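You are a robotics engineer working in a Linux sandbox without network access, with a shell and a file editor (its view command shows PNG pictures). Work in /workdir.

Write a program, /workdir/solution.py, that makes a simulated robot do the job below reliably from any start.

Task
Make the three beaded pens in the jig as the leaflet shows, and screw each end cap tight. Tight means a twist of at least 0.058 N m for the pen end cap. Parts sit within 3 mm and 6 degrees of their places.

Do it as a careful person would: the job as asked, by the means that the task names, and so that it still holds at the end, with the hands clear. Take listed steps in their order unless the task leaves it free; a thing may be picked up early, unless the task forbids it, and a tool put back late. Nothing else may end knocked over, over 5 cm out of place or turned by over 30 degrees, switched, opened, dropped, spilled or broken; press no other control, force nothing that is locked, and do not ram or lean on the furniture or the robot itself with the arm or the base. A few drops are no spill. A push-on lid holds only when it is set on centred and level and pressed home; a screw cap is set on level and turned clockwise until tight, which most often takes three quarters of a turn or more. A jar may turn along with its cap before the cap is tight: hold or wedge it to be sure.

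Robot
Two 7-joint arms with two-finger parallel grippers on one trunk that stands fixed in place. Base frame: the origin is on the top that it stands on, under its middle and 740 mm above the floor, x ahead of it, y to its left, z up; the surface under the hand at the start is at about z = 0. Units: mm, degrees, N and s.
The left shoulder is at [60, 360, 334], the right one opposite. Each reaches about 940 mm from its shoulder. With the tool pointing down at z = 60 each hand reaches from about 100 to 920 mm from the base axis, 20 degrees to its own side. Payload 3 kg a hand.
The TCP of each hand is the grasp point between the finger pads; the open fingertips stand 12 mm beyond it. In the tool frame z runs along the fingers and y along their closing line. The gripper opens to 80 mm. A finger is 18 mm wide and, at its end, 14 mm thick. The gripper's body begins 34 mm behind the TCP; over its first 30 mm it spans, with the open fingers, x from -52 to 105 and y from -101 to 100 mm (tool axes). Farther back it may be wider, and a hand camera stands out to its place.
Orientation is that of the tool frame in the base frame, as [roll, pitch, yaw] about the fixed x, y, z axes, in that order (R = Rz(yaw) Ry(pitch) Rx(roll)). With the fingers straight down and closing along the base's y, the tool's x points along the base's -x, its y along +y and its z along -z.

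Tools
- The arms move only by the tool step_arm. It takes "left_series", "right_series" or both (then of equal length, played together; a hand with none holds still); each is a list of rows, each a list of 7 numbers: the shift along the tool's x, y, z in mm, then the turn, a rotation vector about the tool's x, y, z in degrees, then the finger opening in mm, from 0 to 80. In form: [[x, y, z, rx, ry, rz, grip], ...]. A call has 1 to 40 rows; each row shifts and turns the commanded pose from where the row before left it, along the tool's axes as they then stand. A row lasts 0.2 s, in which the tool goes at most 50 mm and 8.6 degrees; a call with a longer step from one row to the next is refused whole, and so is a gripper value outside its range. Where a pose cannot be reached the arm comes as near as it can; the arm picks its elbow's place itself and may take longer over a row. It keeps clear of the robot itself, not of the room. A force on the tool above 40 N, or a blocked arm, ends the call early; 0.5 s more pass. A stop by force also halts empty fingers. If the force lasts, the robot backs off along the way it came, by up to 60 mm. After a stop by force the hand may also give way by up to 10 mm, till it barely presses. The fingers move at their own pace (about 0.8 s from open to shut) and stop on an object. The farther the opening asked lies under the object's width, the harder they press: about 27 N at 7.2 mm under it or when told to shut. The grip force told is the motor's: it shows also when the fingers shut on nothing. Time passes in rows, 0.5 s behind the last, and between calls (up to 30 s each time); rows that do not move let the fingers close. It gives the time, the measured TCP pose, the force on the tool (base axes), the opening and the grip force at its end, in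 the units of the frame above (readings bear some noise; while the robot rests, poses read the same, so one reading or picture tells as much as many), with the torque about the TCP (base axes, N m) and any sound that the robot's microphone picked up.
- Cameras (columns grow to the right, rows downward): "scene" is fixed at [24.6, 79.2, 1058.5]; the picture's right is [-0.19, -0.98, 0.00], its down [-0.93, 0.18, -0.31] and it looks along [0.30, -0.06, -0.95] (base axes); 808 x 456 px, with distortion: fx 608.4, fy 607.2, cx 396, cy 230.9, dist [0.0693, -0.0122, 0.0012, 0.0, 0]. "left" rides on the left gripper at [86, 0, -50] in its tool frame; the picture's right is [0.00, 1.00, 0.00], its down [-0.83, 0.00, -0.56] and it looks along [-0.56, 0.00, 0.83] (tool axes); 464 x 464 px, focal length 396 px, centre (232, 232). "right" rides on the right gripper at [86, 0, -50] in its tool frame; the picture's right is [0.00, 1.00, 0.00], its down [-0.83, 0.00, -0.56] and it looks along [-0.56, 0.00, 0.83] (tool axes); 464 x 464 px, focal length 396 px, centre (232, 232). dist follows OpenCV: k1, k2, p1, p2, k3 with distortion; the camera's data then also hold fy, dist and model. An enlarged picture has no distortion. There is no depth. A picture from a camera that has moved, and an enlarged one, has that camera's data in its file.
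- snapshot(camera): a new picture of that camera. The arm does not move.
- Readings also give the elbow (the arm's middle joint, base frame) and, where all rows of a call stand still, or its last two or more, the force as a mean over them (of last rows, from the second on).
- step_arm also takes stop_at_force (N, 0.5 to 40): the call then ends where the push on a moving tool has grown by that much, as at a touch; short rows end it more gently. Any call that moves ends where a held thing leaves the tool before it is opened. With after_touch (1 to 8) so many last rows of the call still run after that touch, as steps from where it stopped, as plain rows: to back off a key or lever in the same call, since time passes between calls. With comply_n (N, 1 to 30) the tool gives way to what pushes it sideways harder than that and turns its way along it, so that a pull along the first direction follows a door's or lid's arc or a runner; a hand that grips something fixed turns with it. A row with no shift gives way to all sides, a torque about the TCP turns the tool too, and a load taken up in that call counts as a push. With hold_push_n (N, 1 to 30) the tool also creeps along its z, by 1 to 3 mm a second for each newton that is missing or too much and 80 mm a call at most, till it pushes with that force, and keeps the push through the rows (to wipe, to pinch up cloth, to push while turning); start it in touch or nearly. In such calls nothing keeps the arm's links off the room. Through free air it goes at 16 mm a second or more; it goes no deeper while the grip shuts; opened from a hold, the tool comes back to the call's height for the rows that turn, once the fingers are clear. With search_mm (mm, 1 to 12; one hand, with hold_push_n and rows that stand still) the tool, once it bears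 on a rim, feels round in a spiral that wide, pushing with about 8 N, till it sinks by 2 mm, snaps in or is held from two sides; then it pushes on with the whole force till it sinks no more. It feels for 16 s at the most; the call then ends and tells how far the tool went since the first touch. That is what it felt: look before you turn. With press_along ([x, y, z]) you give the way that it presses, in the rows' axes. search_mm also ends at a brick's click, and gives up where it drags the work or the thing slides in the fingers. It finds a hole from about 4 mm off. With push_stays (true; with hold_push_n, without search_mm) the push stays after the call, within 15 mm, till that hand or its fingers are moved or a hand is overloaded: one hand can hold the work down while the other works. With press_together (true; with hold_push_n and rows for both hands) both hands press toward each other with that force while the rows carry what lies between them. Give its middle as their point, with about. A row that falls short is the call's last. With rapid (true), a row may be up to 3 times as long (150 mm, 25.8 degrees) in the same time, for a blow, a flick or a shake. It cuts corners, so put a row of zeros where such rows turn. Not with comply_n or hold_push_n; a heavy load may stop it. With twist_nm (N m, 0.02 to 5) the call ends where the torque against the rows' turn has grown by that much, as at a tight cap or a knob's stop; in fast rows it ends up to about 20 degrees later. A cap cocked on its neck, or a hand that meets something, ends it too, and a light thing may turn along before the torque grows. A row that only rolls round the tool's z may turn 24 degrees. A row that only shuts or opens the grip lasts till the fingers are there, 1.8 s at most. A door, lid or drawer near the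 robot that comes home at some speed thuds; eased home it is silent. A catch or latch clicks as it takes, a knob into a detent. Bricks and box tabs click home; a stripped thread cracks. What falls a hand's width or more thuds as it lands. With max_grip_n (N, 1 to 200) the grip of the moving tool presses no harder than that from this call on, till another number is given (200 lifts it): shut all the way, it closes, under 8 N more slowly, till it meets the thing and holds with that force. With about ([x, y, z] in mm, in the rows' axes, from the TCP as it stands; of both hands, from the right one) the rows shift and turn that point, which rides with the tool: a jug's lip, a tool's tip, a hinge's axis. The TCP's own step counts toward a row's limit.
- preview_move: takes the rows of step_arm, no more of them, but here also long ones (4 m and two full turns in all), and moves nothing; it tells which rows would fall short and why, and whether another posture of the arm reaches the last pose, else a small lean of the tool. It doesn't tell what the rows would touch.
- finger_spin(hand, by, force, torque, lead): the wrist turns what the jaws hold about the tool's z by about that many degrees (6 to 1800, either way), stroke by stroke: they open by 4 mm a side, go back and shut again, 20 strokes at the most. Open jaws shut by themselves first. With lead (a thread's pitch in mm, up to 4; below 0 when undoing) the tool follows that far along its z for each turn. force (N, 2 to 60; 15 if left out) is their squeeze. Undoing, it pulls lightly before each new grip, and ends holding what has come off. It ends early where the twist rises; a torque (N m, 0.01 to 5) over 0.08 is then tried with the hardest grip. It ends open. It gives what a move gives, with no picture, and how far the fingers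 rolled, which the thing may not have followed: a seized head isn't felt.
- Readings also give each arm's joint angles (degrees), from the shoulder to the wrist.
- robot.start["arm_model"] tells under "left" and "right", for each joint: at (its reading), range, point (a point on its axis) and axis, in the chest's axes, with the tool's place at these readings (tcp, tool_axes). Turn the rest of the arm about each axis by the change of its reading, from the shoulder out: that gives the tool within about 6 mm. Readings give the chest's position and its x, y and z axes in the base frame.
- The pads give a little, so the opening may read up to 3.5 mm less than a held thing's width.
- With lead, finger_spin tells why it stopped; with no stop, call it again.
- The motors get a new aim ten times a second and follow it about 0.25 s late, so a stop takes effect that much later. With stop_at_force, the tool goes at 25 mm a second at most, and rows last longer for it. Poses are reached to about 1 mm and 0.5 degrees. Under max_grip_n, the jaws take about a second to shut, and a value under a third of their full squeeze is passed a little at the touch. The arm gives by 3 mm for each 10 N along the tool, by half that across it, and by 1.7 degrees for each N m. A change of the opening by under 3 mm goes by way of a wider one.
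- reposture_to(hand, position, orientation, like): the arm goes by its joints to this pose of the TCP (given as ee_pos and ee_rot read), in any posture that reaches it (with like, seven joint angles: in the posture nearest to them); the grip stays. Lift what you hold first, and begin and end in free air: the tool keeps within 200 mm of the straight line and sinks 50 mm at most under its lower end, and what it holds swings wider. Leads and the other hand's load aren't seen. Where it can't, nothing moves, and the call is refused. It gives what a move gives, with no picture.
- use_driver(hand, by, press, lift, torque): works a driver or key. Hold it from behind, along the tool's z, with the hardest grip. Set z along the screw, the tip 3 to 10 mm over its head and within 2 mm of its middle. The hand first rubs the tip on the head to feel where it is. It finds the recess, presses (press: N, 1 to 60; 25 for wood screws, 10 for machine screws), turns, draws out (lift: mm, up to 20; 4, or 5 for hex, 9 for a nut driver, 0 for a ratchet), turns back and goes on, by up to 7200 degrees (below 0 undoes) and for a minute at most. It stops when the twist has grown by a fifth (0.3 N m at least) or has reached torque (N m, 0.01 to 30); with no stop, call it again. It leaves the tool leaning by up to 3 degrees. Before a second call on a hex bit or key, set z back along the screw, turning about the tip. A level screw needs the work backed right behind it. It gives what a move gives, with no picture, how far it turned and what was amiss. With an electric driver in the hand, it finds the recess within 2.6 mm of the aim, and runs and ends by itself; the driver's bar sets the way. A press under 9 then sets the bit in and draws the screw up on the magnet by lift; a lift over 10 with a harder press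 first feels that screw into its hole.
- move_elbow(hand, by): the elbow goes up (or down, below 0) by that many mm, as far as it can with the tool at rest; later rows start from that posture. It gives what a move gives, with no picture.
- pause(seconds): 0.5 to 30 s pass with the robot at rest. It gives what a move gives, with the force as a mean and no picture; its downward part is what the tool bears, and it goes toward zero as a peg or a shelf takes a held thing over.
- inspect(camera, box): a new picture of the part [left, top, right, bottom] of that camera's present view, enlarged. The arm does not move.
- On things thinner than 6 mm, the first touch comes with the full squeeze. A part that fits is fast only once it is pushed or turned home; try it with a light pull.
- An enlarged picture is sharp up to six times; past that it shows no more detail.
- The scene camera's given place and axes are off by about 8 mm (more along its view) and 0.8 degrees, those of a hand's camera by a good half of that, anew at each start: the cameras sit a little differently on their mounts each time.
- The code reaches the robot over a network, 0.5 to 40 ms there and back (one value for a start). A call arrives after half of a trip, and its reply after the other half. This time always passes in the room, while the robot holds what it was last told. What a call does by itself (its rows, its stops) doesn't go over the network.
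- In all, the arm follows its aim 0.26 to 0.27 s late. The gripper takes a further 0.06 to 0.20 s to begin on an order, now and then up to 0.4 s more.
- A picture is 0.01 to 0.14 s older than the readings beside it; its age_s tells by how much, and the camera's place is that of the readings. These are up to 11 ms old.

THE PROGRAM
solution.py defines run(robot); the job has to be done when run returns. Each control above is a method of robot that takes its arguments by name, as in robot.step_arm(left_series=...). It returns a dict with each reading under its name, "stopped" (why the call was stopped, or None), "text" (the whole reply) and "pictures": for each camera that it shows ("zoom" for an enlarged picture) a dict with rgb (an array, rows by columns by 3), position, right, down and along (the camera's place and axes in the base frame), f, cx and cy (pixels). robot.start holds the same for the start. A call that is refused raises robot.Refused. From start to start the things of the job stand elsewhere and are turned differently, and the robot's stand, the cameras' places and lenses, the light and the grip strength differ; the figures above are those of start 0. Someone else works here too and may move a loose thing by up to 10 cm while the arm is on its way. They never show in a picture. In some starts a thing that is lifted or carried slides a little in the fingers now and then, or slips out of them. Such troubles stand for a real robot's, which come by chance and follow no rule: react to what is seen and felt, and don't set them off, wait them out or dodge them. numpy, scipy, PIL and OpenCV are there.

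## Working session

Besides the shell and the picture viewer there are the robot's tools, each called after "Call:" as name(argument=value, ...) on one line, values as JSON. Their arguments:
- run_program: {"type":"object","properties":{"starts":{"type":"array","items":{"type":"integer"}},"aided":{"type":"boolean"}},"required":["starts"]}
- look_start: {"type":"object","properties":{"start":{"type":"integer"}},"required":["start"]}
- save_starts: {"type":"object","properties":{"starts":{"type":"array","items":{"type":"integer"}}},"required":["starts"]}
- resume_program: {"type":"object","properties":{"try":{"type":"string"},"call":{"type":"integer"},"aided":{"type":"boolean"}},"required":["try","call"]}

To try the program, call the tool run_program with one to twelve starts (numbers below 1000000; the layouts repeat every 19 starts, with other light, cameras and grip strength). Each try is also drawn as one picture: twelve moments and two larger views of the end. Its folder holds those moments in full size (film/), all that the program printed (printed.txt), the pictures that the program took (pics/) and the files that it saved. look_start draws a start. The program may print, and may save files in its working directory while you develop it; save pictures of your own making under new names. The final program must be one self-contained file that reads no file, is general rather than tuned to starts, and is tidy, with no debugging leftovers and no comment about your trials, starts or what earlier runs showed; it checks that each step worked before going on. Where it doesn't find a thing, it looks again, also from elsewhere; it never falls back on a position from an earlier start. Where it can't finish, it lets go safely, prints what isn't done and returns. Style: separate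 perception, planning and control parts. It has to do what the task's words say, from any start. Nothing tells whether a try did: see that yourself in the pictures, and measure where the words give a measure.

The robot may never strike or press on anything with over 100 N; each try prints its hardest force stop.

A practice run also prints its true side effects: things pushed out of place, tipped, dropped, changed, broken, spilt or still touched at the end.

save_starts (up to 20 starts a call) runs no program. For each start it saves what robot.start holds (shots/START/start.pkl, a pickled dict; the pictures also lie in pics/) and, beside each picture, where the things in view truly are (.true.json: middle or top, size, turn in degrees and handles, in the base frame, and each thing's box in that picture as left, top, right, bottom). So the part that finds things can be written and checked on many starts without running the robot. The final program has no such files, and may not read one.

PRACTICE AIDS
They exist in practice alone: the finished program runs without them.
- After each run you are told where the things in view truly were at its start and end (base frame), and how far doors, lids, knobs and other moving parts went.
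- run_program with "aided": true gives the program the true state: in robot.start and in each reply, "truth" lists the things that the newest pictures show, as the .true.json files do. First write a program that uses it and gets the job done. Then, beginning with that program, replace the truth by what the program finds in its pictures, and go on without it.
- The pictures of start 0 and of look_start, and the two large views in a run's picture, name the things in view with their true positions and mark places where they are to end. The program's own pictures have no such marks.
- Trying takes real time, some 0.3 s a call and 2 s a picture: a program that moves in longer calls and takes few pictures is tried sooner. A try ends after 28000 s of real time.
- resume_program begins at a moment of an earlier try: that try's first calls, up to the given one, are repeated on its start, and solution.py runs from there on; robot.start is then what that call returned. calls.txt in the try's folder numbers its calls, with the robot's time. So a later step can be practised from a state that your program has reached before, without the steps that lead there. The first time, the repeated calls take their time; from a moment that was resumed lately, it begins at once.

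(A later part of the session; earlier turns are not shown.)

```bash
cd /workdir && cat src/b5_survey.py
```

```text
# ======================================================================================
# Perception: finding things on the table
# ======================================================================================

class Plan:
    """A grid over the work area, onto which views are laid out flat."""

    def __init__(self, cell, low=(40.0, -660.0), high=(660.0, 660.0)):
        self.cell, self.low = cell, np.array(low)
        self.xy = np.dstack(np.meshgrid(*(np.arange(a, b, cell) for a, b in zip(low, high))))
        self.size = self.xy.shape[:2]

    def points(self, z):
        return np.dstack([self.xy, np.full(self.size, z)])

    def edges(self, view, z, faint=2.0):
        """The view's edge field as it would lie on a level, and the cells that it shows."""
        pixels, shown = view.project(self.points(z)), view.shows(self.points(z))
        blur = 0.4 * self.cell * view.f / (view.eye[2] - z)
        flat = sample(cv2.GaussianBlur(view.rgb, (0, 0), blur), pixels, cv2.BORDER_REPLICATE)
        return edge_field(*sharp_gradients(flat, shown=shown), faint) * shown, shown


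def match_flat(shape, plan, field_, yaws):
    """Lays the shape's lines on an edge field at each yaw. Returns the best place and turn."""
    size = [cv2.getOptimalDFTSize(n + 50) for n in plan.size]
    spectrum, best = fft.fft2(field_.astype(np.complex64), size), (-np.inf, None, None)
    for yaw in yaws:
        R = turn(yaw * UP)
        cells, along = np.round(shape.lines.at @ R.T / plan.cell).astype(int), shape.lines.along @ R.T
        stamp = np.zeros(size, np.complex64)
        np.add.at(stamp, (cells[:, 1], cells[:, 0]), -(along[:, 0] + 1j * along[:, 1]) ** 2)
        score = fft.ifft2(spectrum * fft.fft2(stamp).conj()).real[:plan.size[0], :plan.size[1]]
        cell = np.unravel_index(score.argmax(), plan.size)
        best = max(best, (score[cell], np.append(plan.xy[cell], 0.0), R), key=lambda entry: entry[0])
    return best[1:]


def find_flat(models, views):
    """Finds flat things in views from above."""
    plan = Plan(2.0)
    fields, shown = zip(*(plan.edges(view, BOARD_TOP) for view in views))
    field_ = sum(fields) / np.maximum(np.sum(shown, 0), 1)
    field_ = ndimage.gaussian_filter(field_.real, 0.8) + 1j * ndimage.gaussian_filter(field_.imag, 0.8)
    fits = []
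    for model in models:
        p, R = match_flat(model.shape, plan, field_, model.yaws)
        patches = [Patch(view, p, 150) for view in sorted(views, key=lambda view: np.linalg.norm(view.eye - p))[:4]]
        fits.append(refine(model.shape, patches, p, R, spread=(5, 5, 0, 0, 0, 5), reaches=(3, 2, 1.2, 0.8, 0.5, 0.5)))
        field_ = field_ * (np.abs((plan.points(0) - p) @ R)[..., :2] > np.add(model.half, 3)).any(-1)
    return fits


def is_gone(model, fit, views):
    """Whether the views clearly miss a flat thing's edges where they were."""
    now = judge(model.shape, [Patch(view, fit.p, 150) for view in views], fit.p, fit.R, reach=1.2)
    return now.support < 0.25 and now.evidence < -10


def find_leaflet(spots, views):
    """Finds the leaflet's face among the spots, then its sides in the views."""
    spots = spots[(np.abs(spots - [500, 0, 145]) < [300, 600, 120]).all(1)]
    best = (0, 0.0, 0.0)
    for yaw in np.arange(-60, 60, 0.5):
        feet = np.sort(spots @ heading(yaw) - spots[:, 2] / LEAFLET_SLOPE)
        counts = np.searchsorted(feet, feet + 3.0) - np.arange(len(feet))
        best = max(best, (counts.max(), yaw, feet[counts.argmax()] + 1.5)) if len(feet) else best
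    count, yaw, foot = best
    if count < 30:
        return None
    R, shape = turn(yaw * UP), leaflet_shape()
    x, y, z = (spots @ R).T
    low, high = np.percentile(y[np.abs(x - z / LEAFLET_SLOPE - foot) < 2], [2, 98])
    patches = [Patch(view, R @ [foot + 60, (low + high) / 2, 100], 500) for view in views]
    middles = np.arange(min(high - LEAFLET_HALF, (low + high) / 2) - 5, max(low + LEAFLET_HALF, (low + high) / 2) + 10, 5.0)
    return best_fit(shape, patches, [(R @ [foot, middle, 0], R) for middle in middles], spread=(2, 5, 0, 0, 0, 0.5), frame=R, reaches=(3, 1.5, 0.8))


def read_labels(jig, views):
    """The jig's three places, each with its label's colour."""
    hsv = [colour_at([view for view in views if view.shows(at)], at, 5.0) for at in jig.p + LABELS_AT @ jig.R.T]
    misfits = [[min(colour_misfit(x, name), 4.0) if name != "black" else 2.0 for name in BARREL.colours] for x in hsv]
    return [Pen(BARREL.colours[j], i) for i, j in zip(*optimize.linear_sum_assignment(misfits))]


def round_spots(scene, view, level=12.0):
    """Places where the view shows a small closed outline, and how clearly."""
    corners = view.on_level(np.array(view.rgb.shape[1::-1]) * [[0, 0], [0, 1], [1, 0], [1, 1]], level)[:, :2]
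    plan = Plan(0.9, np.maximum(corners.min(0), [40, -700]), np.minimum(corners.max(0), [680, 700]))
    field_, shown = plan.edges(view, level, faint=5.0)
    x, y = np.meshgrid(*2 * [plan.cell * np.arange(-17, 18)])
    scores = []
    for radius in (5.0, 6.5, 8.3, 10.0, 11.5):
        band = np.exp(-0.5 * ((np.hypot(x, y) - radius) / (0.12 * radius)) ** 2)
        wanted = np.exp(2j * np.arctan2(y, x)) * band / band.sum()
        scores.append(sum(cv2.filter2D(take(field_).astype(np.float32), -1, take(wanted)) for take in (np.real, np.imag)))
    score = np.max(scores, 0)
    peaks = (score == ndimage.maximum_filter(score, 13)) & (score > 0.22) & shown
    screens, pegs, spots = scene.screens(), scene.pegs(), []
    for clear, small, place in zip(score[peaks], np.argmax(scores, 0)[peaks] < 2, plan.points(level)[peaks]):
        if in_sight(screens, view.eye, place, 2.0) and not (small and distance_to(pegs, place) < 1.5):
            spots.append((clear, view.on_level(view.project(place), scene.level(place) + level)))
    return spots


def identify(views, place, shifts, spread_z, finely):
    """The small part that the views show near a place, if any."""
    patches, hsv, best = [Patch(view, place, 14 + np.abs(shifts).max()) for view in views], colour_at(views, place, 6.0), (0.0, None)
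    for kind in (ROUND, WOODEN, LANTERN, CAP, DAISY):
        if min(colour_misfit(hsv, name) for name in kind.colours) < 3.0:
            starts = search(kind.shape, patches, place, kind.turns[finely], shifts, 4)
            fit = best_fit(kind.shape, patches, starts, spread=(5, 5, spread_z, 30, 30, 30))
            part = Part(kind, fit.p, fit.R, colour_at(views, fit.p, 0.7 * kind.radius), fit.support)
            worth = fit.evidence - 3 * min(colour_misfit(part.hsv, name) for name in kind.colours) ** 2
            best = max(best, (worth, part if fit.support > 0.4 else None), key=lambda entry: entry[0])
    return best[1]


def clear_views(scene, views, place, count):
    """The nearest views in which nothing stands before a place."""
    screens = scene.screens()
    views = [view for view in views if view.shows(place + circle(9, 0, 6)).all() and in_sight(screens, view.eye, place)]
    return sorted(views, key=lambda view: np.linalg.norm(view.eye - place))[:count]


def find_small_parts(scene, views, wanted, most):
    """Looks at the clearest spots of the views, at the places that are wanted."""
    spots, tried, parts = [spot for view in views for spot in round_spots(scene, view)], [], []
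    for _, place in sorted(spots, key=lambda spot: -spot[0]):
        if len(tried) < most and wanted(place) and all(np.linalg.norm(place - other) > 8 for other in tried) \
                and all(np.linalg.norm((place - part.p)[:2]) > part.kind.radius + 2 for part in parts):
            tried.append(place)
            place = np.append(place[:2], scene.level(place) + 9.0)
            seeing = clear_views(scene, views, place, 2)
            parts += filter(None, [identify(seeing, place, shift_grid(9.0, 1.0, [0.0]), 2.5, False)] if seeing else [])
    parts.sort(key=lambda part: -part.support)
    return [part for i, part in enumerate(parts)
            if all(np.linalg.norm((part.p - other.p)[:2]) > 0.6 * (part.kind.radius + other.kind.radius) for other in parts[:i])]


def measure_part(part, views):
    """What close views show at a part's place."""
    found = identify(views, part.p, shift_grid(6.0, 0.7, np.arange(-3.0, 4.0, 1.5)), 4.0, True)
    return found and stood_up(found)


def stood_up(part):
    """A part that is nearly upright stands exactly so."""
    return replace(part, R=turn_onto(part.axis, UP * np.sign(part.axis[2])) @ part.R) if part.lean < 6 else part


def find_hole(daisy, views):
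    """A daisy's hole runs through one of four pairs of petals. Returns the daisy turned to the
    likeliest of them, and whether the views clearly show a hole there."""
    findings = []
    for roll in (0, 45, 90, 135):
        turned, dark, seen = replace(daisy, R=daisy.R @ turn([0, roll, 0])), 0.02, 0.2
        for view, end in product(views, (1, -1)):
            spots = turned.p + [[x, y, 10.9 * end] for y in (-3.5, -0.8, 0.8, 3.5) for x in (-0.5, 0.5)] @ turned.R.T
            facing = end * turned.axis @ unit(view.eye - turned.p)
            if facing > 0.35 and view.shows(spots).all():
                shades = sample(view.rgb, view.project(spots)).reshape(4, -1).mean(1)
                dark, seen = dark + facing * (1 - shades[1:3].mean() / max(shades[[0, 3]].min(), 1.0)), seen + facing
        findings.append((dark / seen, turned))
    darkness, likeliest = max(findings, key=lambda finding: finding[0])
    return stood_up(likeliest), darkness > 0.22


def measure_barrel(views, foot, yaw, sunk, beaded=0.0, lean=2.4):
    """The barrel that stands in a hole with its foot at that place."""
    shape, pivot = barrel_shape(sunk, beaded), foot + sunk / 2 * UP
    patches = [Patch(view, foot + (sunk / 2 + BARREL_HALF + 10) * UP, 55) for view in views]
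    turns = [turn(tilt) @ turn(yaw * UP) for tilt in shift_grid(lean, 0.6, [0.0])]
    starts = [(pivot + (BARREL_HALF - sunk / 2) * R[:, 2], R) for R in turns]
    starts.sort(key=lambda start: -judge(shape, patches, *start, reach=0.7).evidence)
    fit = best_fit(shape, patches, starts[:4], spread=(2, 2, 1, 2, 2, 8))
    starts = sorted(((fit.p, R) for R in spun([fit.R], range(-28, 30, 4))), key=lambda start: -judge(shape, patches, *start, reach=0.3).evidence)
    fit = best_fit(shape, patches, starts[:3], spread=(1, 1, 1, 1, 1, 4), reaches=(0.35, 0.25, 0.2, 0.2))
    return Part(BARREL, fit.p, fit.R, colour_at(views, fit.p - 14 * fit.R[:, 2], 3.0), fit.support)


def find_barrels(scene, views):
    """The barrels that stand in their holders."""
    found = []
    for foot in scene.holders():
        seeing = [view for view in views if view.shows(foot + [[0, 0, 30], [0, 0, 85]]).all()]
        seeing.sort(key=lambda view: abs(angle_between(view.eye - foot - 60 * UP, UP) - 30))
        found += [measure_barrel(seeing[:3], foot, bearing(scene.barrel_board.R[:, 0]), HOLDER_TOP - BOARD_TOP, lean=1.2)] if seeing else []
    return [part for part in found if part.support > 0.25]


def measure_socket(views, place, jig_R, heights=(0.0,)):
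    shape, R = socket_shape(), jig_R @ turn(90 * UP)
    patches = [Patch(view, place - 10 * UP, 28) for view in views]
    starts = search(shape, patches, place, spun([R], (-3, 0, 3)), shift_grid(5.0, 0.5, heights), 2)
    return best_fit(shape, patches, starts, spread=(3, 3, 0.5, 0, 0, 3))


def measure_again(part, view):
    """Where one more view shows a part that may have shifted a little on the table."""
    shape = barrel_shape(HOLDER_TOP - BOARD_TOP) if part.kind is BARREL else part.kind.shape
    fit = refine(shape, [Patch(view, part.p, 0.5 * part.kind.length + 10)], part.p, part.R, spread=(0.7, 0.7, 0.1, 0.3, 0.3, 1))
    return replace(part, p=fit.p, R=fit.R, support=fit.support)


def measure_load(gripped, view):
    """Where a view of the hand's own camera shows the part that it holds (tool frame). From
    where it was gripped, the part can slide down between the pads and swing about them."""
    kind, part = gripped.kind, gripped.carried(view.tool_p, view.tool_R)
    spare = max(kind.length / 2 - kind.radius, 0.0)
    pivot = np.clip(-gripped.p @ gripped.axis, -spare, spare) * UP
    shape, patches = kind.shape.about(pivot), [Patch(view, part.p, 0.7 * kind.length + 14)]
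    swings = np.arange(-6.0, 6.1, 0.6) if kind is BARREL else np.arange(-24.0, 25.0, 6.0)
    starts = search(shape, patches, part.p + part.R @ pivot, [turn(swing * view.tool_R[:, 1]) @ part.R for swing in swings],
                    np.outer(np.arange(-2.0, 36.0 if kind is BARREL else 14.0, 0.5), -UP), 3)
    kept = refine(shape, patches, part.p + part.R @ pivot, part.R, spread=(0.05, 0.5, 2.0, 1, 0.5, 3), frame=view.tool_R)
    slid = best_fit(shape, patches, starts, spread=(0.05, 0.5, 2.0, 1, 4, 3), frame=view.tool_R)
    fit = slid if slid.evidence > kept.evidence + 7 + 0.2 * abs(kept.evidence) else kept
    return replace(gripped, p=fit.p - fit.R @ pivot, R=fit.R, support=fit.support).seen_from(view.tool_p, view.tool_R)


def measure_seat(kind, barrel, seat, views, turns, highest):
    """Where on a barrel's rod the views show a part of that kind: at its seat, or up to so far above."""
    patches = [Patch(view, barrel.p + (seat + 4) * barrel.axis, 26) for view in views]
    shifts = np.array([rise * barrel.axis + shift for rise in np.arange(-2.0, highest, 0.7) for shift in shift_grid(1.5, 0.5, [0.0])])
    starts = search(kind.shape, patches, barrel.p + seat * barrel.axis, turns, shifts, 3)
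    return best_fit(kind.shape, patches, starts, spread=(0.7, 0.7, 3, 2, 2, 8))
```

```bash
cd /workdir && cat src/c_plan.py
```

```text
# ======================================================================================
# Planning: the arm's reach and the hand's bulk
# ======================================================================================

class Kinematics:
    """An arm's joints, to tell which poses it can take."""
    FOLDED, APART = 222.0, 265.0        # how near the wrist may come to its own shoulder, and to the other upper arm

    def __init__(self, model, chest_p, chest_R):
        self.zero, self.limits = np.array(model["at"]), np.array(model["range"]) + [3.0, -3.0]
        self.points, self.axes = chest_p + np.array(model["point"]) @ chest_R.T, unit(model["axis"]) @ chest_R.T
        self.tcp, self.tool = chest_p + chest_R @ model["tcp"], chest_R @ np.transpose(model["tool_axes"])
        self.shoulder, self.sense = self.points[0], np.sign(self.axes[0, 2])
        wrist = (self.tcp - self.points[4]) @ self.tool
        self.hand_length, self.wrist_offset = wrist[2], np.hypot(*wrist[:2])
        self.other_arm = self.shoulder * [1, -1, 1] + 115 * UP

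    def azimuth(self, place):
        return bearing(place - self.shoulder)

    def radius(self, place):
        return float(np.linalg.norm((place - self.shoulder)[:2]))

    def span(self, pose):
        """The least distance from the shoulder that a pose leaves the wrist."""
        along = pose.R[:, 2]
        reach = pose.p - self.hand_length * along - self.shoulder
        return np.hypot(reach @ along, np.linalg.norm(cross(reach, along)) - self.wrist_offset)

    def crowding(self, pose):
        """By how much a pose brings the wrist too near its own shoulder, and the other arm."""
        apart = pose.p - self.hand_length * pose.R[:, 2] - self.other_arm
        return self.FOLDED - self.span(pose), self.APART - np.linalg.norm([*apart[:2], min(apart[2], 0.0)])

    def eased(self, pose):
        """The pose, moved away from the shoulders as far as the wrist needs."""
        for _ in range(12):
            own, other = np.maximum(self.crowding(pose), 0.0)
            if own + other < 0.5:
                break
            pose = pose.shifted(own * heading(self.azimuth(pose.p)) + other * heading(bearing(pose.p - self.other_arm)))
        return pose

    def middle_yaw(self, place):
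        """The yaw at a place from which the wrist can turn equally far both ways."""
        return self.azimuth(place) - self.sense * self.limits[6].mean()

    def yaws(self, place, yaws):
        """Each way round by which the wrist can have these yaws at a place."""
        middle, half = self.middle_yaw(place), np.ptp(self.limits[6]) / 2 - 8.0
        return [yaw + lap for yaw in yaws for lap in (-360, 0, 360) if abs(yaw + lap - middle) <= half]

    def upright(self, pose):
        """Joint angles, with the elbow up, that come roughly to a pose."""
        azimuth = self.azimuth(pose.p)
        return [self.sense * azimuth, -10.0, 0.0, 130.0, 0.0, 55.0, self.sense * (azimuth - pose.yaw)]

    def forward(self, angles):
        R, shift, points, axes = np.tile(np.eye(3), (len(angles), 1, 1)), 0.0, [], []
        for point, axis, angle in zip(self.points, self.axes, (angles - self.zero).T):
            points.append(R @ point + shift)
            axes.append(R @ axis)
            R = R @ turn(np.outer(angle, axis))
            shift = points[-1] - R @ point
        return R @ self.tcp + shift, R @ self.tool, np.stack(points, 1), np.stack(axes, 1)

    def solve(self, poses):
        """For each pose: whether it is in reach, the joint angles and the joints' places."""
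        p, R = np.array([pose.p for pose in poses]), tool_axes(*np.transpose([(pose.yaw, pose.tilt) for pose in poses]))
        angles = np.array([self.upright(pose) for pose in poses])
        for _ in range(30):
            tcp, tool, points, axes = self.forward(angles)
            miss = np.hstack([p - tcp, 200 * np.radians(rotvec_of(R @ tool.transpose(0, 2, 1)))])
            reached = np.linalg.norm(miss, axis=1) < 2.0
            if reached.all():
                break
            slopes = np.concatenate([cross(axes, tcp[:, None] - points), 200 * axes], 2)
            for _ in range(2):
                step = np.degrees(slopes @ np.linalg.solve(slopes.transpose(0, 2, 1) @ slopes + 150 * np.eye(6), miss[..., None]))[..., 0]
                slopes = slopes * ~np.where(step > 0, angles >= self.limits[:, 1], angles <= self.limits[:, 0])[..., None]
            angles = np.clip(angles + step / np.maximum(np.abs(step).max(1, keepdims=True) / 20, 1), *self.limits.T)
        return reached, angles, points


def balls_in(low, high, radius, step, margin=0.0):
    """Balls (x, y, z, radius) that line a box."""
    low, high = np.add(low, radius), np.subtract(high, radius)
    ticks = [np.linspace(a, b, 1 + int(np.ceil(max(b - a, 0) / step))) for a, b in zip(low, high)]
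    centres = np.array(list(product(*ticks)))
    centres = centres[(np.isclose(centres, low) | np.isclose(centres, high)).any(1)]
    return np.column_stack([centres, np.full(len(centres), radius + margin)])


FINGER = np.vstack([balls_in([-9, 0, -5], [9, 14.4, 12], 0.0, 3.8), balls_in([-10, 4, -15], [10, 21, -3], 3.0, 6.0, 1.0),
                    balls_in([-11, 10, -34], [11, 26, -14], 3.0, 6.0, 1.0)])
HAND = np.vstack([balls_in([-19, -101, -150], [19, 101, -34], 10.0, 15.0, 4.0), balls_in([-52, -11, -80], [-28, 11, -44], 8.0, 9.0, 4.0),
                  [[x, 0, z, radius] for x, z, radius in ((90, -65, 22), (66, -76, 13), (52, -83, 13), (38, -90, 13))],
                  [[*centre, 15.0] for z in (-117, -140) for centre in circle(34, z, 12)[:-1]], [[0, 0, -165, 50], [0, 0, -210, 55]]])


def balls_of(part):
    """Balls that cover a part."""
    along = np.arange(min(part.kind.radius - part.kind.length / 2, 0.0), part.kind.length / 2 - part.kind.radius + 4, 8.0)
    return np.column_stack([part.p + along[:, None] * part.axis, np.full(len(along), part.kind.radius + 1)])


def clearances(scene, poses, openings, but=None, load=None, joints=None):
    """For each pose how far the hand keeps from the table and its slabs, and from all else."""
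    p, R = np.array([pose.p for pose in poses]), tool_axes(*np.transpose([(pose.yaw, pose.tilt) for pose in poses]))
    spread = np.broadcast_to(openings, len(poses))[:, None, None] * R[:, None, :, 1] / 2
    groups = [(FINGER, spread), (FINGER * [1, -1, 1, 1], -spread), (HAND, 0.0)] + ([(balls_of(load), 0.0)] if load else [])
    groups = [((p[:, None] + shift + balls[:, :3] @ R.transpose(0, 2, 1)).astype(np.float32), balls[:, 3]) for balls, shift in groups]
    if joints is not None:
        forearm = joints[:, 4:5] + np.linspace(0, 1, 7)[:, None] * (joints[:, 3:4] - joints[:, 4:5])
        groups.append((forearm, np.full(7, 62.0)))
    slabs, others, floor, rest = scene.slabs(), scene.obstacles(but), np.inf, np.inf
    for centres, radii in groups:
        horizon = radii.max() + 25.0
        floor = np.minimum(floor, (np.minimum(distance_to(slabs, centres, horizon), centres[..., 2]) - radii).min(1))
        rest = np.minimum(rest, (distance_to(others, centres, horizon) - radii).min(1))
    return floor, rest


# ======================================================================================
# Planning: choosing poses and ways
# ======================================================================================

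FINGER_PLAY = 6.0                                   # how much wider than a part the fingers are opened
TILTS = (0, 12, -12, 24, -24, -32, 35, 45, 50)      # at which the hand can work on the table


@dataclass
class Option:
    cost: float
    pose: Pose
    opening: float
    load: Part = None           # the part as it lies in the tool frame
    direct: bool = True         # whether, so held, it can go straight onto its pen
    arm: object = None

    @property
    def width(self):
        return self.opening - FINGER_PLAY


def cheapest(options, surcharge, batch=48):
    """Yields the options in the order of their cost plus a surcharge that is dear to work out."""
    options, ready = sorted((option for option in options if np.isfinite(option.cost)), key=lambda option: option.cost), []
    while options or ready:
        if options and (not ready or options[0].cost < ready[0].cost):
            some, options = options[:batch], options[batch:]
            ready += [replace(option, cost=option.cost + extra) for option, extra in zip(some, surcharge(some)) if np.isfinite(extra)]
            ready.sort(key=lambda option: option.cost)
        else:
            yield ready.pop(0)


def distinct(options, most):
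    """Yields options, so many at the most, that differ clearly from those before them."""
    given = []
    for option in options:
        if not any(option.pose.near(other) for other in given):
            given.append(option.pose)
            yield option
            if len(given) == most:
                return


def workable(scene, kinematics, options, least, ample, but=None, load=None, least_floor=0.8):
    """Yields the options that are in reach and keep the least clearance; ample clearance counts in their favour."""
    def surcharge(some):
        poses = [option.pose for option in some]
        reached, _, joints = kinematics.solve(poses)
        floor, rest = clearances(scene, poses, [option.opening for option in some], but, load, joints)
        return np.where(reached & (floor > least_floor) & (rest > least), 4 * np.clip((ample - rest) / (ample - least), 0, 1) ** 2, np.inf)

    return cheapest(options, surcharge)


def strain(kinematics, pose, lift=0.0):
    """How awkward a pose, from which the hand has to rise straight, is for the arm."""
    crowding = max(*kinematics.crowding(pose), *kinematics.crowding(pose.raised(lift)))
    twist, stretch = pose.yaw - kinematics.middle_yaw(pose.p), kinematics.span(pose) - 600
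    return np.inf if crowding > 0 else max(crowding + 20, 0) / 20 + max(stretch, 0) / 40 + (twist / 130) ** 4


def viewpoints(scene, kinematics, place, depths, yaw, opening, load, eyes, but=None, lean=0, along=None):
    """Poses with the fingers pointing at a place, near a yaw and a lean, that see it from elsewhere
    than the eyes given, and if so asked from along a line."""
    screens, options = scene.screens(but), []
    for (rank, depth), tilt, way in product(enumerate(depths), (0, -20, 20, 40, -35, 55), kinematics.yaws(place, yaw + np.arange(-180, 180, 20))):
        pose = Pose.putting([0, 0, depth], place, way, tilt)
        eye = pose.p + pose.R @ CAMERA_AT
        apart = min([angle_between(eye - place, other - place) for other in eyes], default=90.0)
        cost = rank + abs(tilt - lean) / 15 + abs(way - yaw) / 80 + (max(38 - apart, 0) / 9) ** 2 + strain(kinematics, pose)
        options.append(Option(cost if along is None else cost / 4 - 15 * abs(unit(eye - place) @ along), pose, opening))
    return (option for option in workable(scene, kinematics, options, 8.0, 14.0, load=load)
            if in_sight(screens, option.pose.p + option.pose.R @ CAMERA_AT, place, skip=20.0))


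def overviews(scene, kinematics, place, height, yaw, opening, load):
    """Poses that look down on a place."""
    poses = [Pose.looking_at(place, way, tilt, height) for tilt in (CAMERA_DOWN_TILT, 20, 5, 48) for way in kinematics.yaws(place, range(-180, 180, 20))]
    options = [Option(abs(pose.yaw - yaw) / 80 + abs(pose.tilt - CAMERA_DOWN_TILT) / 8 + strain(kinematics, pose), pose, opening) for pose in poses]
    return workable(scene, kinematics, options, 15.0, 24.0, load=load)


def closings(part):
    """Yaws to grip a part at, each with the turn that the pads then give it and how far it stays askew."""
    kind, grid = part.kind, np.arange(-180.0, 180.0, 15.0)
    if kind.flats:
        lines = [sign * part.R @ heading(flat) for flat in kind.flats for sign in (1, -1)]
        lines = [line for line in lines if abs(line[2]) < 0.55]
        return [(bearing(line) - 90, turn_onto(line, unit(line * [1, 1, 0])), 0.1 * angle_between(line, line * [1, 1, 0])) for line in lines]
    found = []
    for yaw in np.append(grid, wrap(bearing(part.axis) + np.array([0, 180]))):
        line = heading(yaw + 90)
        askew = abs(angle_between(part.axis, line) - 90)
        squared = turn_onto(part.axis, part.axis - (part.axis @ line) * line)
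        found += [(yaw, np.eye(3), askew)] if kind is ROUND or askew > 85 else [(yaw, squared, 0.3 * askew)] if askew < 16 else []
    return found


def upright_tilts(load):
    """The tool's tilts at which the part that it holds stands upright."""
    tilts = [np.degrees(np.arctan2(sign * load.axis[0], -sign * load.axis[2])) for sign in ((1, -1) if load.kind.reversible else (1,))]
    return sorted((float(tilt) for tilt in tilts if abs(tilt) < 100), key=abs)


def clear_height(part):
    """How far a part is lifted to be clear of its peg or holder."""
    return 45.0 if part.kind is BARREL else 25.0


def holds(scene, part, tilt):
    """Where in the tool frame a part can lie when it is gripped at a tilt, and how much worse than the best place that is."""
    if part.kind is BARREL:
        return [(np.array([aside, 0.0, 0.0]), abs(aside) / 2.5) for aside in (0, 3, -3)]
    c, s, found = np.cos(np.radians(tilt)), np.sin(np.radians(tilt)), []
    levels = {scene.level(part.p + shift) for shift in circle(22.0, 0.0, 8) if scene.level(part.p + shift) > scene.level(part.p)}
    for level, aside in product({scene.level(part.p), *levels}, (0, 3, -3)):
        x = float(np.clip(aside - tilt / 7, -6, 6))
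        z = max(3.0, (12 * c + 9 * abs(s) + 1.7 + level - part.p[2] + x * s) / c)
        shallow = max(z - (10.0 if part.kind is DAISY else 7.0), 0.0)
        found += [(np.array([x, 0.0, z]), abs(aside) / 2.5 + z / 20 + min(shallow ** 2 / 2, 1.5 * shallow))] if shallow < 7.5 else []
    return found


def grasps(scene, kinematics, part):
    """Ways to grip a part, the best first."""
    options, kind = [], part.kind
    place = part.tip - 25 * part.axis if kind is BARREL else part.p
    places = [(tilt, *hold) for tilt in TILTS for hold in holds(scene, part, tilt)]
    for yaw, squaring, askew in closings(part):
        squared = replace(part, R=squaring @ part.R)
        width = 3.0 if kind is BARREL else 2 * np.abs(kind.shape.points @ squared.R.T @ heading(yaw + 90)).max()
        for way, (tilt, point, poor) in product(kinematics.yaws(place, [yaw]), places):
            pose = Pose.putting(point, place, way, tilt)
            cost = abs(tilt) / 20 + poor + strain(kinematics, pose, clear_height(part)) + (kind is DAISY and width > 15) / 2
            if np.isfinite(cost):
                load = squared.seen_from(pose.p, pose.R)
                tilts = [abs(tilt) for tilt in upright_tilts(load) if askew < 6 and poor < 4.5]
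                if tilts:
                    options.append(Option(cost + askew / 2 + tilts[0] / 25 + 2 * (kind is CAP and tilts[0] > 5), pose, width + FINGER_PLAY, load))
                if kind is not BARREL:
                    options.append(Option(cost + 9 + min(askew, 8) / 2 + lean_left(load, tilt) / 8, pose, width + FINGER_PLAY, load, direct=False))
    return workable(scene, kinematics, options, 0.8, 5.0, but=part)


def lean_left(load, tilt):
    """How far from upright a held part can be set down."""
    axes = tool_axes(np.zeros(len(TILTS)), np.array(TILTS))[:, 2] @ load.axis
    return float(np.degrees(np.arccos(min((np.abs(axes) if load.kind.reversible else axes).max(), 1.0))))


def free_spots(scene, kinematics, near):
    """Places on the bare table with room all round, in easy reach."""
    spots = Plan(15.0, (200, -480), (470, 480)).points(1.0).reshape(-1, 3)
    room = np.minimum(distance_to(scene.obstacles() + scene.slabs(), spots, 50.0), distance_to(scene.screens(), spots + 45 * UP, 130.0) / 2.6)
    radius = np.linalg.norm((spots - kinematics.shoulder)[:, :2], axis=1)
    on_table = spots[:, 1].clip(scene.barrel_board.p[1] - 100, scene.peg_board.p[1] + 120) == spots[:, 1]
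    cost = (50 - room) / 5 + np.maximum(np.abs(radius - 480) - 110, 0) / 15 + np.linalg.norm(spots - near, axis=1) / 400
    order = [i for i in np.argsort(cost) if room[i] > 20 and on_table[i]]
    return [(spots[i] * [1, 1, 0], cost[i]) for i in order[:40:5]]


def set_downs(scene, kinematics, load, opening, near):
    """Ways to stand a held part on the table, as nearly upright as may be."""
    options = []
    tilts = [*TILTS, *(tilt for tilt in upright_tilts(load) if -33 < tilt < 50)]
    for (spot, cost), tilt in product(free_spots(scene, kinematics, near), tilts):
        placed = load.carried(np.zeros(3), tool_axes(0.0, tilt))
        fingertips = -(12 * np.cos(np.radians(tilt)) + 9 * abs(np.sin(np.radians(tilt))))
        lowest = placed.p[2] + (load.kind.shape.points @ placed.R[2]).min()
        height = max(0.2 - lowest, 1.2 - fingertips)
        for way in kinematics.yaws(spot, range(-180, 180, 30)):
            pose = Pose.putting(load.p, spot, way, tilt).at_height(height)
            options.append(Option(cost + placed.lean / 4 + abs(tilt) / 60 + (height + lowest) / 4 + strain(kinematics, pose, 30), pose, opening, load))
    return workable(scene, kinematics, options, 4.0, 15.0)


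def placings(scene, kinematics, load, opening, pen, near_yaw):
    """Ways to let go of a held part on its pen, or of a barrel in its socket."""
    kind, options = load.kind, []
    if kind is BARREL:
        places, wanted = [scene.socket(pen) + (PLATE_TOP - SOCKET_TOP + BARREL_HALF) * UP], bearing(scene.jig.R[:, 1])
    else:
        rises = [max(pen.seat(kind) + 2, BARREL_HALF - depth) for depth in (28, 21, 14, 8)]
        places, wanted = [pen.barrel.p + rise * pen.barrel.axis for rise in rises], bearing(scene.jig.R[:, 0])
    for (rank, place), tilt in product(enumerate(places), upright_tilts(load)):
        tilt = 0.0 if abs(tilt) < (5.0 if kind is CAP else 1.5) else tilt
        own = bearing(tool_axes(0.0, tilt) @ load.R[:, 0])
        yaws = wanted - own + np.arange(0, 360, kind.period) if kind.period else np.arange(0, 360, 15.0)
        for way in kinematics.yaws(place, wrap(yaws)):
            pose = Pose.putting(load.p, place, way, tilt)
            options.append(Option(rank / 2 + abs(tilt) / 25 + abs(way - near_yaw) / 200 + (kind is CAP and way < kinematics.middle_yaw(place) - 30) * 3 + strain(kinematics, pose, 50), pose, opening, load))
    return workable(scene, kinematics, options, 0.8, 4.0)


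def entering(load, pose, mouth):
    """The pose, turned like the one given, that puts a held part's lower end at a mouth."""
    return Pose.putting(min(load.ends, key=lambda end: pose.R[2] @ end), mouth, pose.yaw, pose.tilt)


def sweep(kinematics, start, goal):
    """Poses from one to another, swinging round the shoulder."""
    (r0, a0), (r1, a1) = ((kinematics.radius(pose.p), kinematics.azimuth(pose.p)) for pose in (start, goal))
    count = 1 + int(max(np.linalg.norm(goal.p - start.p) / 35, np.hypot(goal.yaw - start.yaw, goal.tilt - start.tilt) / 14))
    poses = [(start.toward(goal, share), share) for share in np.linspace(0, 1, count + 1)]
    return [replace(pose, p=kinematics.shoulder + (r0 + share * (r1 - r0)) * heading(a0 + share * (a1 - a0))).at_height(pose.p[2]) for pose, share in poses]


def routes(scene, kinematics, start, goal, opening, load):
    """Yields ways, each in legs: up, round the shoulder and down; the lowest first."""
    def shaft(pose, height):
        return [kinematics.eased(pose.at_height(z)) for z in np.linspace(pose.p[2], height, 2 + int((height - pose.p[2]) / 20))[1:]]

    def free(poses, least):
        return not poses or np.min(clearances(scene, poses, opening, load=load)) > least

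    azimuth = (kinematics.azimuth(start.p) + kinematics.azimuth(goal.p)) / 2
    between = Pose(kinematics.shoulder + 450 * heading(azimuth), (start.yaw + goal.yaw) / 2)
    least = np.clip(np.linalg.norm((goal.p - start.p)[:2]) / 4 + abs(goal.yaw - start.yaw) / 4, 3.0, 18.0)
    for detour in ([], [between]):
        found = 0
        for height in max(start.p[2], goal.p[2]) + np.array([0, 25, 50, 80, 115, 150, 200, 260, 330]):
            up, down = shaft(start, height), shaft(goal, height)
            stops = [up[-1], *(stop.at_height(height) for stop in detour), down[-1]]
            way = [kinematics.eased(pose) for a, b in zip(stops, stops[1:]) for pose in sweep(kinematics, a, b)[1:]]
            slanted = [pose for end, leg in ((start, up), (goal, down)) for pose in leg if np.linalg.norm((pose.p - end.p)[:2]) > 2]
            if found < 2 and height < 520 and free([up[-1], *way], least) and free(slanted, 3.0):
                found += 1
                if kinematics.solve(way)[0].all():
                    yield [up, way, [*down[-2::-1], goal]]
```

```bash
cd /workdir && cat src/d_arm.py src/e_cell.py
```

```text
# ======================================================================================
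# Control
# ======================================================================================

class Arm:
    """One arm: keeps its commanded pose, turns paths into rows and takes its pictures."""
    ROW_MM, ROW_DEG, ROLL_DEG, CALL_ROWS = 42.0, 8.0, 16.0, 40

    def __init__(self, robot, name, readings):
        self.robot, self.name, self.readings, self.side = robot, name, readings, 1.0 if name == "left" else -1.0
        self.kinematics = Kinematics(readings["arm_model"][name], np.array(readings["chest position"]), np.transpose(readings["chest axes"]))
        self.camera, self.focal, self.drifts = Camera(), readings["pictures"][name]["f"], []
        self.opening, self.gripped_width = min(80.0, self.read("grip_width")), 0.0
        self.load = self.gripped = None     # the part in the fingers, as it lies now and as it was gripped (tool frame)
        self.note_drift(readings["pictures"][name])
        self.resync()

    def read(self, what):
        return self.readings[f"{self.name}_{what}"]

    def call(self, control, **arguments):
        try:
            reply = getattr(self.robot, control)(**arguments)
        except self.robot.Refused as refusal:
            raise Setback(f"the robot refused: {refusal}") from None
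        self.readings.update({key: value for key, value in reply.items() if key.startswith(("left_", "right_"))})
        return reply

    @property
    def offset(self):
        """From the arm's readings to the common frame."""
        return np.median(self.drifts[-25:], 0) + self.camera.arm_offset

    @property
    def p(self):
        return self.read("ee_pos") + self.offset

    @property
    def R(self):
        return Rotation.from_euler("xyz", self.read("ee_rot"), degrees=True).as_matrix()

    @property
    def pose(self):
        R, about = self.R, self.kinematics.azimuth(self.p) - self.kinematics.sense * self.read("joint angles")[6]
        return Pose(self.p, about + wrap(bearing(R[:, 1]) - 90 - about), float(np.degrees(np.arctan2(R[2, 0], -R[2, 2]))))

    @property
    def aim(self):
        return self.commanded.shifted(self.offset)

    @property
    def width(self):
        return self.read("grip_width")

    def resync(self):
        self.commanded, self.commanded_R = self.pose.shifted(-self.offset), self.R

    def rows(self, poses, opening):
        p, R, rows = self.aim.p, self.commanded_R, []
        for pose in poses:
            rows.append([*map(float, R.T @ (pose.p - p)), *map(float, rotvec_of(R.T @ pose.R)), float(opening)])
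            p, R = pose.p, pose.R
        return rows

    def steps_along(self, path, row_mm):
        """Poses one row apart along the path, easing in at its start and out at its end."""
        def rows_between(a, b):
            rolling = np.linalg.norm(b.p - a.p) < 1e-6 and a.tilt == b.tilt == 0
            return max(np.linalg.norm(b.p - a.p) / row_mm, np.hypot(b.yaw - a.yaw, b.tilt - a.tilt) / (self.ROLL_DEG if rolling else self.ROW_DEG), 1e-6)

        marks = np.cumsum([0.0] + [rows_between(a, b) for a, b in zip(path, path[1:])])
        done, speed, poses = 0.0, 0.25, []
        while done < marks[-1] - 1e-4:
            left = marks[-1] - done
            speed = min(1.0, 2 * speed, left if left * row_mm < 4 else 0.6 * left)
            done += speed
            i = min(int(np.searchsorted(marks, done)), len(path) - 1) - 1
            poses.append(path[i].toward(path[i + 1], (done - marks[i]) / (marks[i + 1] - marks[i])))
        return poses

    def play(self, poses, opening=None, **options):
        """Goes through the poses, a row each. Returns whether the last was reached."""
        self.opening = self.opening if opening is None else opening
        for first in range(0, len(poses), self.CALL_ROWS):
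            part = poses[first:first + self.CALL_ROWS]
            reply = self.call("step_arm", **{f"{self.name}_series": self.rows(part, self.opening)}, **options)
            stopped = reply["stopped"] or any("out of reach" in key for key in reply)
            if stopped:
                self.resync()
            else:
                self.commanded, self.commanded_R = part[-1].shifted(-self.offset), part[-1].R
            if self.load and self.width < max(self.gripped_width - 3.5, 0.8):
                self.load = None
                raise Dropped("it slipped out of the fingers")
            if stopped:
                return False
        return True

    def move(self, *legs, opening=None, row_mm=ROW_MM):
        """Goes along each leg (a list of poses) in turn and comes to rest."""
        poses = [self.aim]
        for leg in legs:
            poses += self.steps_along([poses[-1], *leg], row_mm)
        if not self.play(poses[1:] + [legs[-1][-1]], opening):
            raise Setback("the arm was stopped on its way")

    def can_follow(self, poses, then):
        poses = [*poses[:-1:1 + len(poses) // (self.CALL_ROWS - 1 - len(then))], poses[-1], *then]
        reply = self.robot.preview_move(**{f"{self.name}_series": self.rows(poses, self.opening)})
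        return "fall short" not in reply["text"]

    def rise(self, dz, row_mm=20.0):
        self.move([self.aim.raised(dz)], row_mm=row_mm)

    def settle(self, pose, within=0.3):
        """Brings the tool's reading, not only its aim, to a pose."""
        for _ in range(5):
            miss = pose.p - self.p
            if np.linalg.norm(miss * [1, 1, 0.5]) < within:
                break
            self.play([self.aim.shifted(0.8 * miss)] * 2)

    def feel(self, shift, force, row_mm):
        """Moves gently. Returns whether it got there untouched."""
        count = int(np.ceil(np.linalg.norm(shift) / row_mm))
        return self.play([self.aim.shifted(shift * (i + 1) / count) for i in range(count)], stop_at_force=force)

    def grip(self, force):
        self.play([self.aim] * 3, 0.0, max_grip_n=force)
        self.gripped_width = self.width

    def release(self, opening):
        self.load = None
        self.play([self.aim] * 2, opening)

    def roll_about(self, point, angle):
        """Turns about the upright through a point of the tool frame; below 0 is clockwise."""
        aim, count = self.aim, int(np.ceil(abs(angle) / 7))
        self.play([Pose.putting(point, aim.p + aim.R @ point, aim.yaw + angle * (i + 1) / count, aim.tilt) for i in range(count)])

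    def spin(self, angle, force, torque, lead):
        """Screws down what lies between the fingers. Returns whether the twist rose."""
        reply = self.call("finger_spin", hand=self.name, by=angle, force=force, torque=torque, lead=lead)
        self.resync()
        self.opening = self.width
        return "twist" in (reply["stopped"] or "")

    @property
    def swivelled(self):
        """Whether the elbow has wandered far to a side."""
        return abs(self.read("joint angles")[2]) > 50

    def straighten(self, pose):
        """Takes an untilted pose in free air with the elbow up."""
        self.call("reposture_to", hand=self.name, position=pose.p.tolist(), orientation=[180.0, 0.0, wrap(pose.yaw + 180.0)],
                  like=self.kinematics.solve([pose])[1][0].tolist())
        self.resync()

    def wrench(self, angle, twist):
        """Turns what it grips clockwise, by that angle at the most. Returns whether it met that twist."""
        rows = [[0.0, 0.0, 0.0, 0.0, 0.0, angle / 10, 0.0]] * 10
        reply = self.call("step_arm", **{f"{self.name}_series": rows}, twist_nm=twist)
        self.resync()
        return any(word in (reply["stopped"] or "") for word in ("twist", "torque"))

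    def burden(self):
        """The weight that the hand bears."""
        return -self.call("pause", seconds=0.5)[f"{self.name}_mean force"][2]

    def note_drift(self, picture):
        self.drifts.append(np.subtract(picture["position"], self.read("ee_pos") + self.R @ CAMERA_AT))

    def picture(self, box=None):
        if box is None:
            picture = self.call("snapshot", camera=self.name)["pictures"][self.name]
        else:
            picture = self.call("inspect", camera=self.name, box=[int(side) for side in box])["pictures"]["zoom"]
        self.note_drift(picture)
        return picture

    def view(self):
        return View(self.picture(), self.camera, self.width)

    def views_from_above(self):
        """The whole picture, and the same twice as fine."""
        whole = self.picture()
        half = len(whole["rgb"]) // 2
        quarters = [self.picture([x, y, x + half, y + half]) for y, x in product((0, half), repeat=2)]
        return View(whole, self.camera, self.width), View(stitch(whole, quarters), self.camera, self.width)

    def faces(self, place):
        """Whether a place lies well within the camera's picture."""
        local = (place - self.p - self.R @ CAMERA_AT) @ self.R @ CAMERA_AXES
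        return np.abs(local[:2]).max() < 0.5 * local[2]

    def close_view(self, *places, reach):
        """An enlarged view of some places and what lies within reach of them."""
        size, axes = len(self.readings["pictures"][self.name]["rgb"]), self.R @ CAMERA_AXES
        local = (np.array(places) - self.p - self.R @ CAMERA_AT - axes @ self.camera.error[:3]) @ axes @ turn(self.camera.error[3:])
        pixels, margins = size / 2 + self.focal * local[:, :2] / local[:, 2:], self.focal * reach / local[:, 2:]
        low, high = (pixels - margins).min(0), (pixels + margins).max(0)
        half = int(np.clip((high - low).max() / 2, size / 12, size / 2))
        middle = np.clip(np.round((low + high) / 2), half, size - half)
        return View(self.picture([*(middle - half), *(middle + half)]), self.camera, self.width)


class Cell:
    """Both arms and what is known of the scene: takes the arms about and has them look."""
    SURVEY = (((260, 500, 0), 55, 34, 400), ((450, 420, 0), -10, 34, 400), ((230, 250, 0), -20, 34, 400),     # place, yaw, tilt
              ((430, 170, 0), 30, 34, 400), ((480, 60, 40), -70, 0, 400), ((250, 30, 0), -70, 34, 400),       # and distance,
              ((480, 0, 40), 0, -15, 380), ((480, 40, 40), 45, 5, 400))                                       # for the left arm
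    CLOSE_UPS = ((330, 0, -110), (150, 25, -30), (50, 0, 55), (150, -20, 115), (50, 0, -70), (260, 0, 70))    # depth, tilt, yaw

    def __init__(self, robot):
        readings = dict(robot.start)
        self.arms = [Arm(robot, name, readings) for name in ("left", "right")]
        feet = [Column(arm.kinematics.shoulder, 400.0, 97.0) for arm in self.arms]
        self.scene = Scene(feet + [Column(np.array([4.0, 0.0]), 400.0, 70.0)])
        self.blanks, self.lost_at = [], None        # where a close look showed nothing, and where a part went missing

    def go(self, arm, goal, opening, then=()):
        """Takes an arm by a free way to a pose from which it can go on to others. Returns whether there was one."""
        for legs in routes(self.scene, arm.kinematics, arm.aim, goal, max(opening, arm.width), arm.load):
            if arm.can_follow(sum(legs, []), then):
                arm.move(*legs, opening=opening)
                return True
        return False

    def park(self, arm):
        """Takes an arm out of the other's way and puts its elbow up."""
        rest = Pose(np.array([500.0, 590.0 * arm.side, 450.0]), 10.0 * arm.side)
        if np.linalg.norm(arm.p - rest.p) > 20:
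            if not self.go(arm, rest, arm.opening):
                arm.play([arm.kinematics.eased(arm.aim.at_height(z)) for z in np.arange(arm.p[2], max(arm.p[2] + 1, 380.0), 15.0)])
            if arm.swivelled or np.linalg.norm(arm.p - rest.p) > 20:
                arm.straighten(rest)

    def travel(self, arm, goal, opening=None, then=()):
        self.park(self.other(arm))
        return self.go(arm, goal, arm.opening if opening is None else opening, then)

    def other(self, arm):
        return self.arms[arm is self.arms[0]]

    def visit(self, arm, options):
        """Goes to the first of the options that it can get to."""
        return any(self.travel(arm, option.pose) for option in distinct(options, 12))

    def arms_for(self, place):
        return sorted(self.arms, key=lambda arm: abs(arm.kinematics.radius(place) - 490))

    def look(self, arm, place, depths, count, extent=(0.0,), reach=26.0, views=(), but=None, along=None):
        """Close views of a place from several sides. They take in the given heights above it."""
        views = list(views)
        for _ in range(count):
            eyes = [view.eye for view in views]
            if self.visit(arm, viewpoints(self.scene, arm.kinematics, place, depths, arm.aim.yaw, arm.width, arm.load, eyes, but, along=along)):
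                views.append(arm.close_view(*(place + np.outer(extent, UP)), reach=reach))
        return views

    def look_down(self, arm, places):
        return [arm.views_from_above()[1] for place in places
                if self.visit(arm, overviews(self.scene, arm.kinematics, place, 400.0, arm.aim.yaw, arm.width, arm.load))]

    def sweep_table(self, shift):
        """Views of the whole table: all of them, and those from straight above once more, finer."""
        views, fine = [], []
        for arm in self.arms:
            self.park(arm)
        for arm in self.arms:
            for place, yaw, tilt, distance in self.SURVEY:
                pose = Pose.looking_at(np.add(place, shift) * [1, arm.side, 1], yaw * arm.side, tilt, distance)
                if self.travel(arm, pose):
                    whole, *finer = arm.views_from_above() if tilt == CAMERA_DOWN_TILT else [arm.view()]
                    views.append(whole)
                    fine += finer
        return views, fine

    def survey(self):
        """Calibrates the cameras and finds the furniture and the parts."""
        scene, views, fine = self.scene, [], []
        for arm in self.arms:
            arm.move([arm.aim.at_height(max(arm.p[2], 400.0))])
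        for shift in ((0, 0, 0), (30, -40, 0), (-25, 35, 0)):
            views, fine = (old + new for old, new in zip((views, fine), self.sweep_table(shift)))
            spots = calibrate([arm.camera for arm in self.arms], views)
            for view in fine:
                view.place()
            scene.peg_board, scene.barrel_board, scene.jig = find_flat(FLATS, [view for view in views if view.axes[2, 2] < -0.95])
            scene.leaflet = find_leaflet(spots, [view for view in views if abs(view.eye[1]) < 300])
            if scene.leaflet and min(fit.support for fit in scene.flats) > 0.35:
                scene.pens = read_labels(scene.jig, fine)
                scene.parts = find_barrels(scene, fine)
                scene.parts += find_small_parts(scene, fine, lambda place: True, 28)
                return
        raise Setback("the jig, the boards and the leaflet were not all found")

    def sight_sockets(self, arm):
        """Close views of the jig's sockets from all round, each with the socket's place and pixel.
        There are none if the jig is not where it was."""
        scene, sightings = self.scene, []
        sockets = [scene.socket(pen) for pen in scene.pens]
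        for depth, tilt, yaw in self.CLOSE_UPS:
            yaw = arm.kinematics.middle_yaw(sockets[1]) + arm.kinematics.sense * yaw
            if self.visit(arm, viewpoints(scene, arm.kinematics, sockets[1], (depth, depth + 60), yaw, arm.width, None, [], lean=tilt)):
                views = [(arm.close_view(place - 10 * UP, reach=32.0), place) for place in filter(arm.faces, sockets)]
                fits = [measure_socket([view], place, scene.jig.R) for view, place in views]
                if len(fits) > 1 and max(fit.support for fit in fits) < 0.2:
                    return []
                sightings += [(view, place, view.project(fit.p)) for (view, place), fit in zip(views, fits) if fit.support > 0.35]
        return sightings

    def calibrate_near(self, arm):
        """Refines an arm's camera on the jig's sockets."""
        for _ in range(3):
            sightings = self.sight_sockets(arm)
            if len(sightings) >= 8 and calibrate_near(arm.camera, sightings, self.scene.socket(self.scene.pens[1])):
                return
            self.refind(arm, JIG)
        raise Setback("the jig's sockets are not seen")

    def refind(self, arm, model):
        """Looks for a flat thing that may have been moved."""
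        old = self.scene.flats[FLATS.index(model)]
        arm.rise(max(0.0, 200.0 - arm.p[2]))
        views = self.look_down(arm, old.p + np.array([[0, 60, 0], [0, -60, 0]]))
        for new in find_flat([model], views) if views else []:
            if new.support > 0.3 and np.linalg.norm(new.p - old.p) < 150:
                self.scene.shift(FLATS.index(model), new)

    def rescan(self, views, most):
        """Adds what these views show beside what is known."""
        scene = self.scene
        known = [part.p for part in scene.parts] + self.blanks

        def wanted(place):
            return all(np.linalg.norm((place - other)[:2]) > 9 for other in known)

        scene.parts += [part for part in find_barrels(scene, views) if wanted(part.p)]
        scene.parts += [part for part in find_small_parts(scene, views, wanted, most) if wanted(part.p)]

    def search_near(self, place):
        """Looks round a place where a part went missing; what it lay on may have been moved."""
        arm = self.arms_for(place)[0]
        views = self.look_down(arm, place * [1, 1, 0] + np.array([[0, 50, 0], [0, -50, 0]]))
        for model, fit in zip(FLATS, self.scene.flats):
            if views and is_gone(model, fit, views):
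                self.refind(arm, model)
        self.rescan(views, 8)

    def searches(self, colour):
        """Looks further each time that it is asked: where a part was lost, more closely at what has
        its colour, and all over the table."""
        for shift in (None, (0, 0, 0), (35, -45, 0), (-35, 45, 0)):
            if shift:
                fine = self.sweep_table(shift)[1]
                self.scene.parts = [part for part in self.scene.parts if part.sure]
                self.rescan(fine, 40)
                self.blanks = []
                yield
            if self.lost_at is not None:
                place, self.lost_at = self.lost_at, None
                self.search_near(place)
                yield
            for part in self.scene.lookalikes(colour)[:4]:
                self.examine(self.arms_for(part.p)[0], part)
                yield

    def look_at_part(self, arms, part, count, views=(), along=None):
        """Adds so many close views of a loose part, by the first arm that can."""
        place, depths, extent, reach = (part.tip, (45, 90), (0, -75), 14.0) if part.kind is BARREL else (part.p, (110, 180, 260), (0,), 26.0)
        wanted = len(views) + count
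        for arm in arms:
            views = self.look(arm, place, depths, wanted - len(views), extent, reach, views, part, along)
        return views

    def examine(self, arm, part):
        """Looks closely at a part and notes what is really there."""
        scene, arms = self.scene, (arm, self.other(arm))
        if arm.swivelled:
            self.park(arm)
        views = self.look_at_part(arms, part, 2)
        if not views:
            seen = None
        elif part.kind is BARREL:
            foot = min(scene.holders(), key=lambda foot: np.linalg.norm(foot - part.p))
            seen = measure_barrel(views, foot, bearing(part.R[:, 0]), HOLDER_TOP - BOARD_TOP)
            seen = seen if seen.support > 0.25 else None
        else:
            seen = measure_part(part, views)
            if not seen or seen.lean > 0 or seen.support < 0.55:
                views = self.look_at_part(arms, part, 1, views)
                seen = measure_part(seen or part, views)
            for _ in range(3 if seen and seen.kind is DAISY else 0):
                seen, clear = find_hole(seen, views)
                if clear:
                    break
                views = self.look_at_part(arms, part, 1, views, seen.axis)
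        scene.parts = [other for other in scene.parts if other is not part
                       and not (seen and np.linalg.norm((other.p - seen.p)[:2]) < 9)] + ([seen] if seen else [])
        if seen:
            seen.examined = True
        else:
            self.blanks.append(part.p)
            self.lost_at = part.p if part.sure else self.lost_at
        return seen

    def find(self, kind, colour, pen):
        """A loose part of that kind and colour for a pen, looked at closely."""
        searches = self.searches(colour)
        for _ in range(30):
            candidates = self.scene.candidates(kind, colour)
            if candidates:
                grasp = next(self.grasps(candidates[0], pen), None)
                seen = self.examine(grasp.arm if grasp else self.arms_for(candidates[0].p)[0], candidates[0])
                if seen in self.scene.candidates(kind, colour):
                    return seen
            elif next(searches, True):
                break
        return None

    def grasps(self, part, pen):
        """Both arms' grasps that lead on to the pen or bring the part to a better place, the best first."""
        def of(arm):
            leads_on = {}
            far = abs(arm.kinematics.radius(part.p) - 490) / 150 + 0.7 * (arm.p[2] > 400)
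            for option in islice(grasps(self.scene, arm.kinematics, part), 200):
                key = tuple(np.round(np.abs(option.load.axis) * 8)) + (round(abs(option.load.R[1, 0])),)
                if option.direct and key not in leads_on:
                    leads_on[key] = any(placings(self.scene, arm.kinematics, option.load, option.opening, pen, option.pose.yaw))
                if not option.direct or leads_on[key]:
                    yield replace(option, cost=option.cost + far, arm=arm)

        return merge(*map(of, self.arms), key=lambda option: option.cost)

    def measure_pen(self, arm, pen):
        """Looks at where a pen's rod stands."""
        for _ in range(2):
            foot = self.scene.socket(pen) * [1, 1, 0] + PLATE_TOP * UP
            views = self.look(arm, foot + 2 * BARREL_HALF * UP, (45, 90), 2, (0, -90), 12.0)
            yaw = bearing((pen.barrel.R @ [1, 0, 0]) if pen.barrel else self.scene.jig.R[:, 1])
            barrel = views and measure_barrel(views, foot, yaw, SOCKET_TOP - PLATE_TOP, pen.beaded)
            if barrel and barrel.support > 0.25:
                pen.barrel = barrel
                return views
            self.refind(arm, JIG)
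        raise Setback(f"the {pen.colour} barrel is not seen in its socket")

    def measure_seat(self, arm, pen, kind, below, turns, highest):
        """Looks at how a part sits on a pen, on top of so many others."""
        seat, views = pen.seat(kind, below), []
        place = pen.barrel.p + seat * pen.barrel.axis
        for _ in range(3):
            views = self.look(arm, place, (75, 110, 150), 1 + (len(turns) > 5), (3,), 26.0, views)
            fit = views and measure_seat(kind, pen.barrel, seat, views, turns, highest)
            if fit and fit.support > 0.4:
                return replace(fit, p=fit.p - place)
        return None

    def measure_mouth(self, arm, pen):
        """Looks at where a pen's socket is."""
        for _ in range(2):
            socket = self.scene.socket(pen)
            views = self.look(arm, socket, (190, 260), 2, (-10,), 32.0)
            fit = views and measure_socket(views, socket, self.scene.jig.R)
            if fit and fit.support > 0.35:
                return fit.p
            self.refind(arm, JIG)
        raise Setback(f"the {pen.colour} socket is not seen")
```

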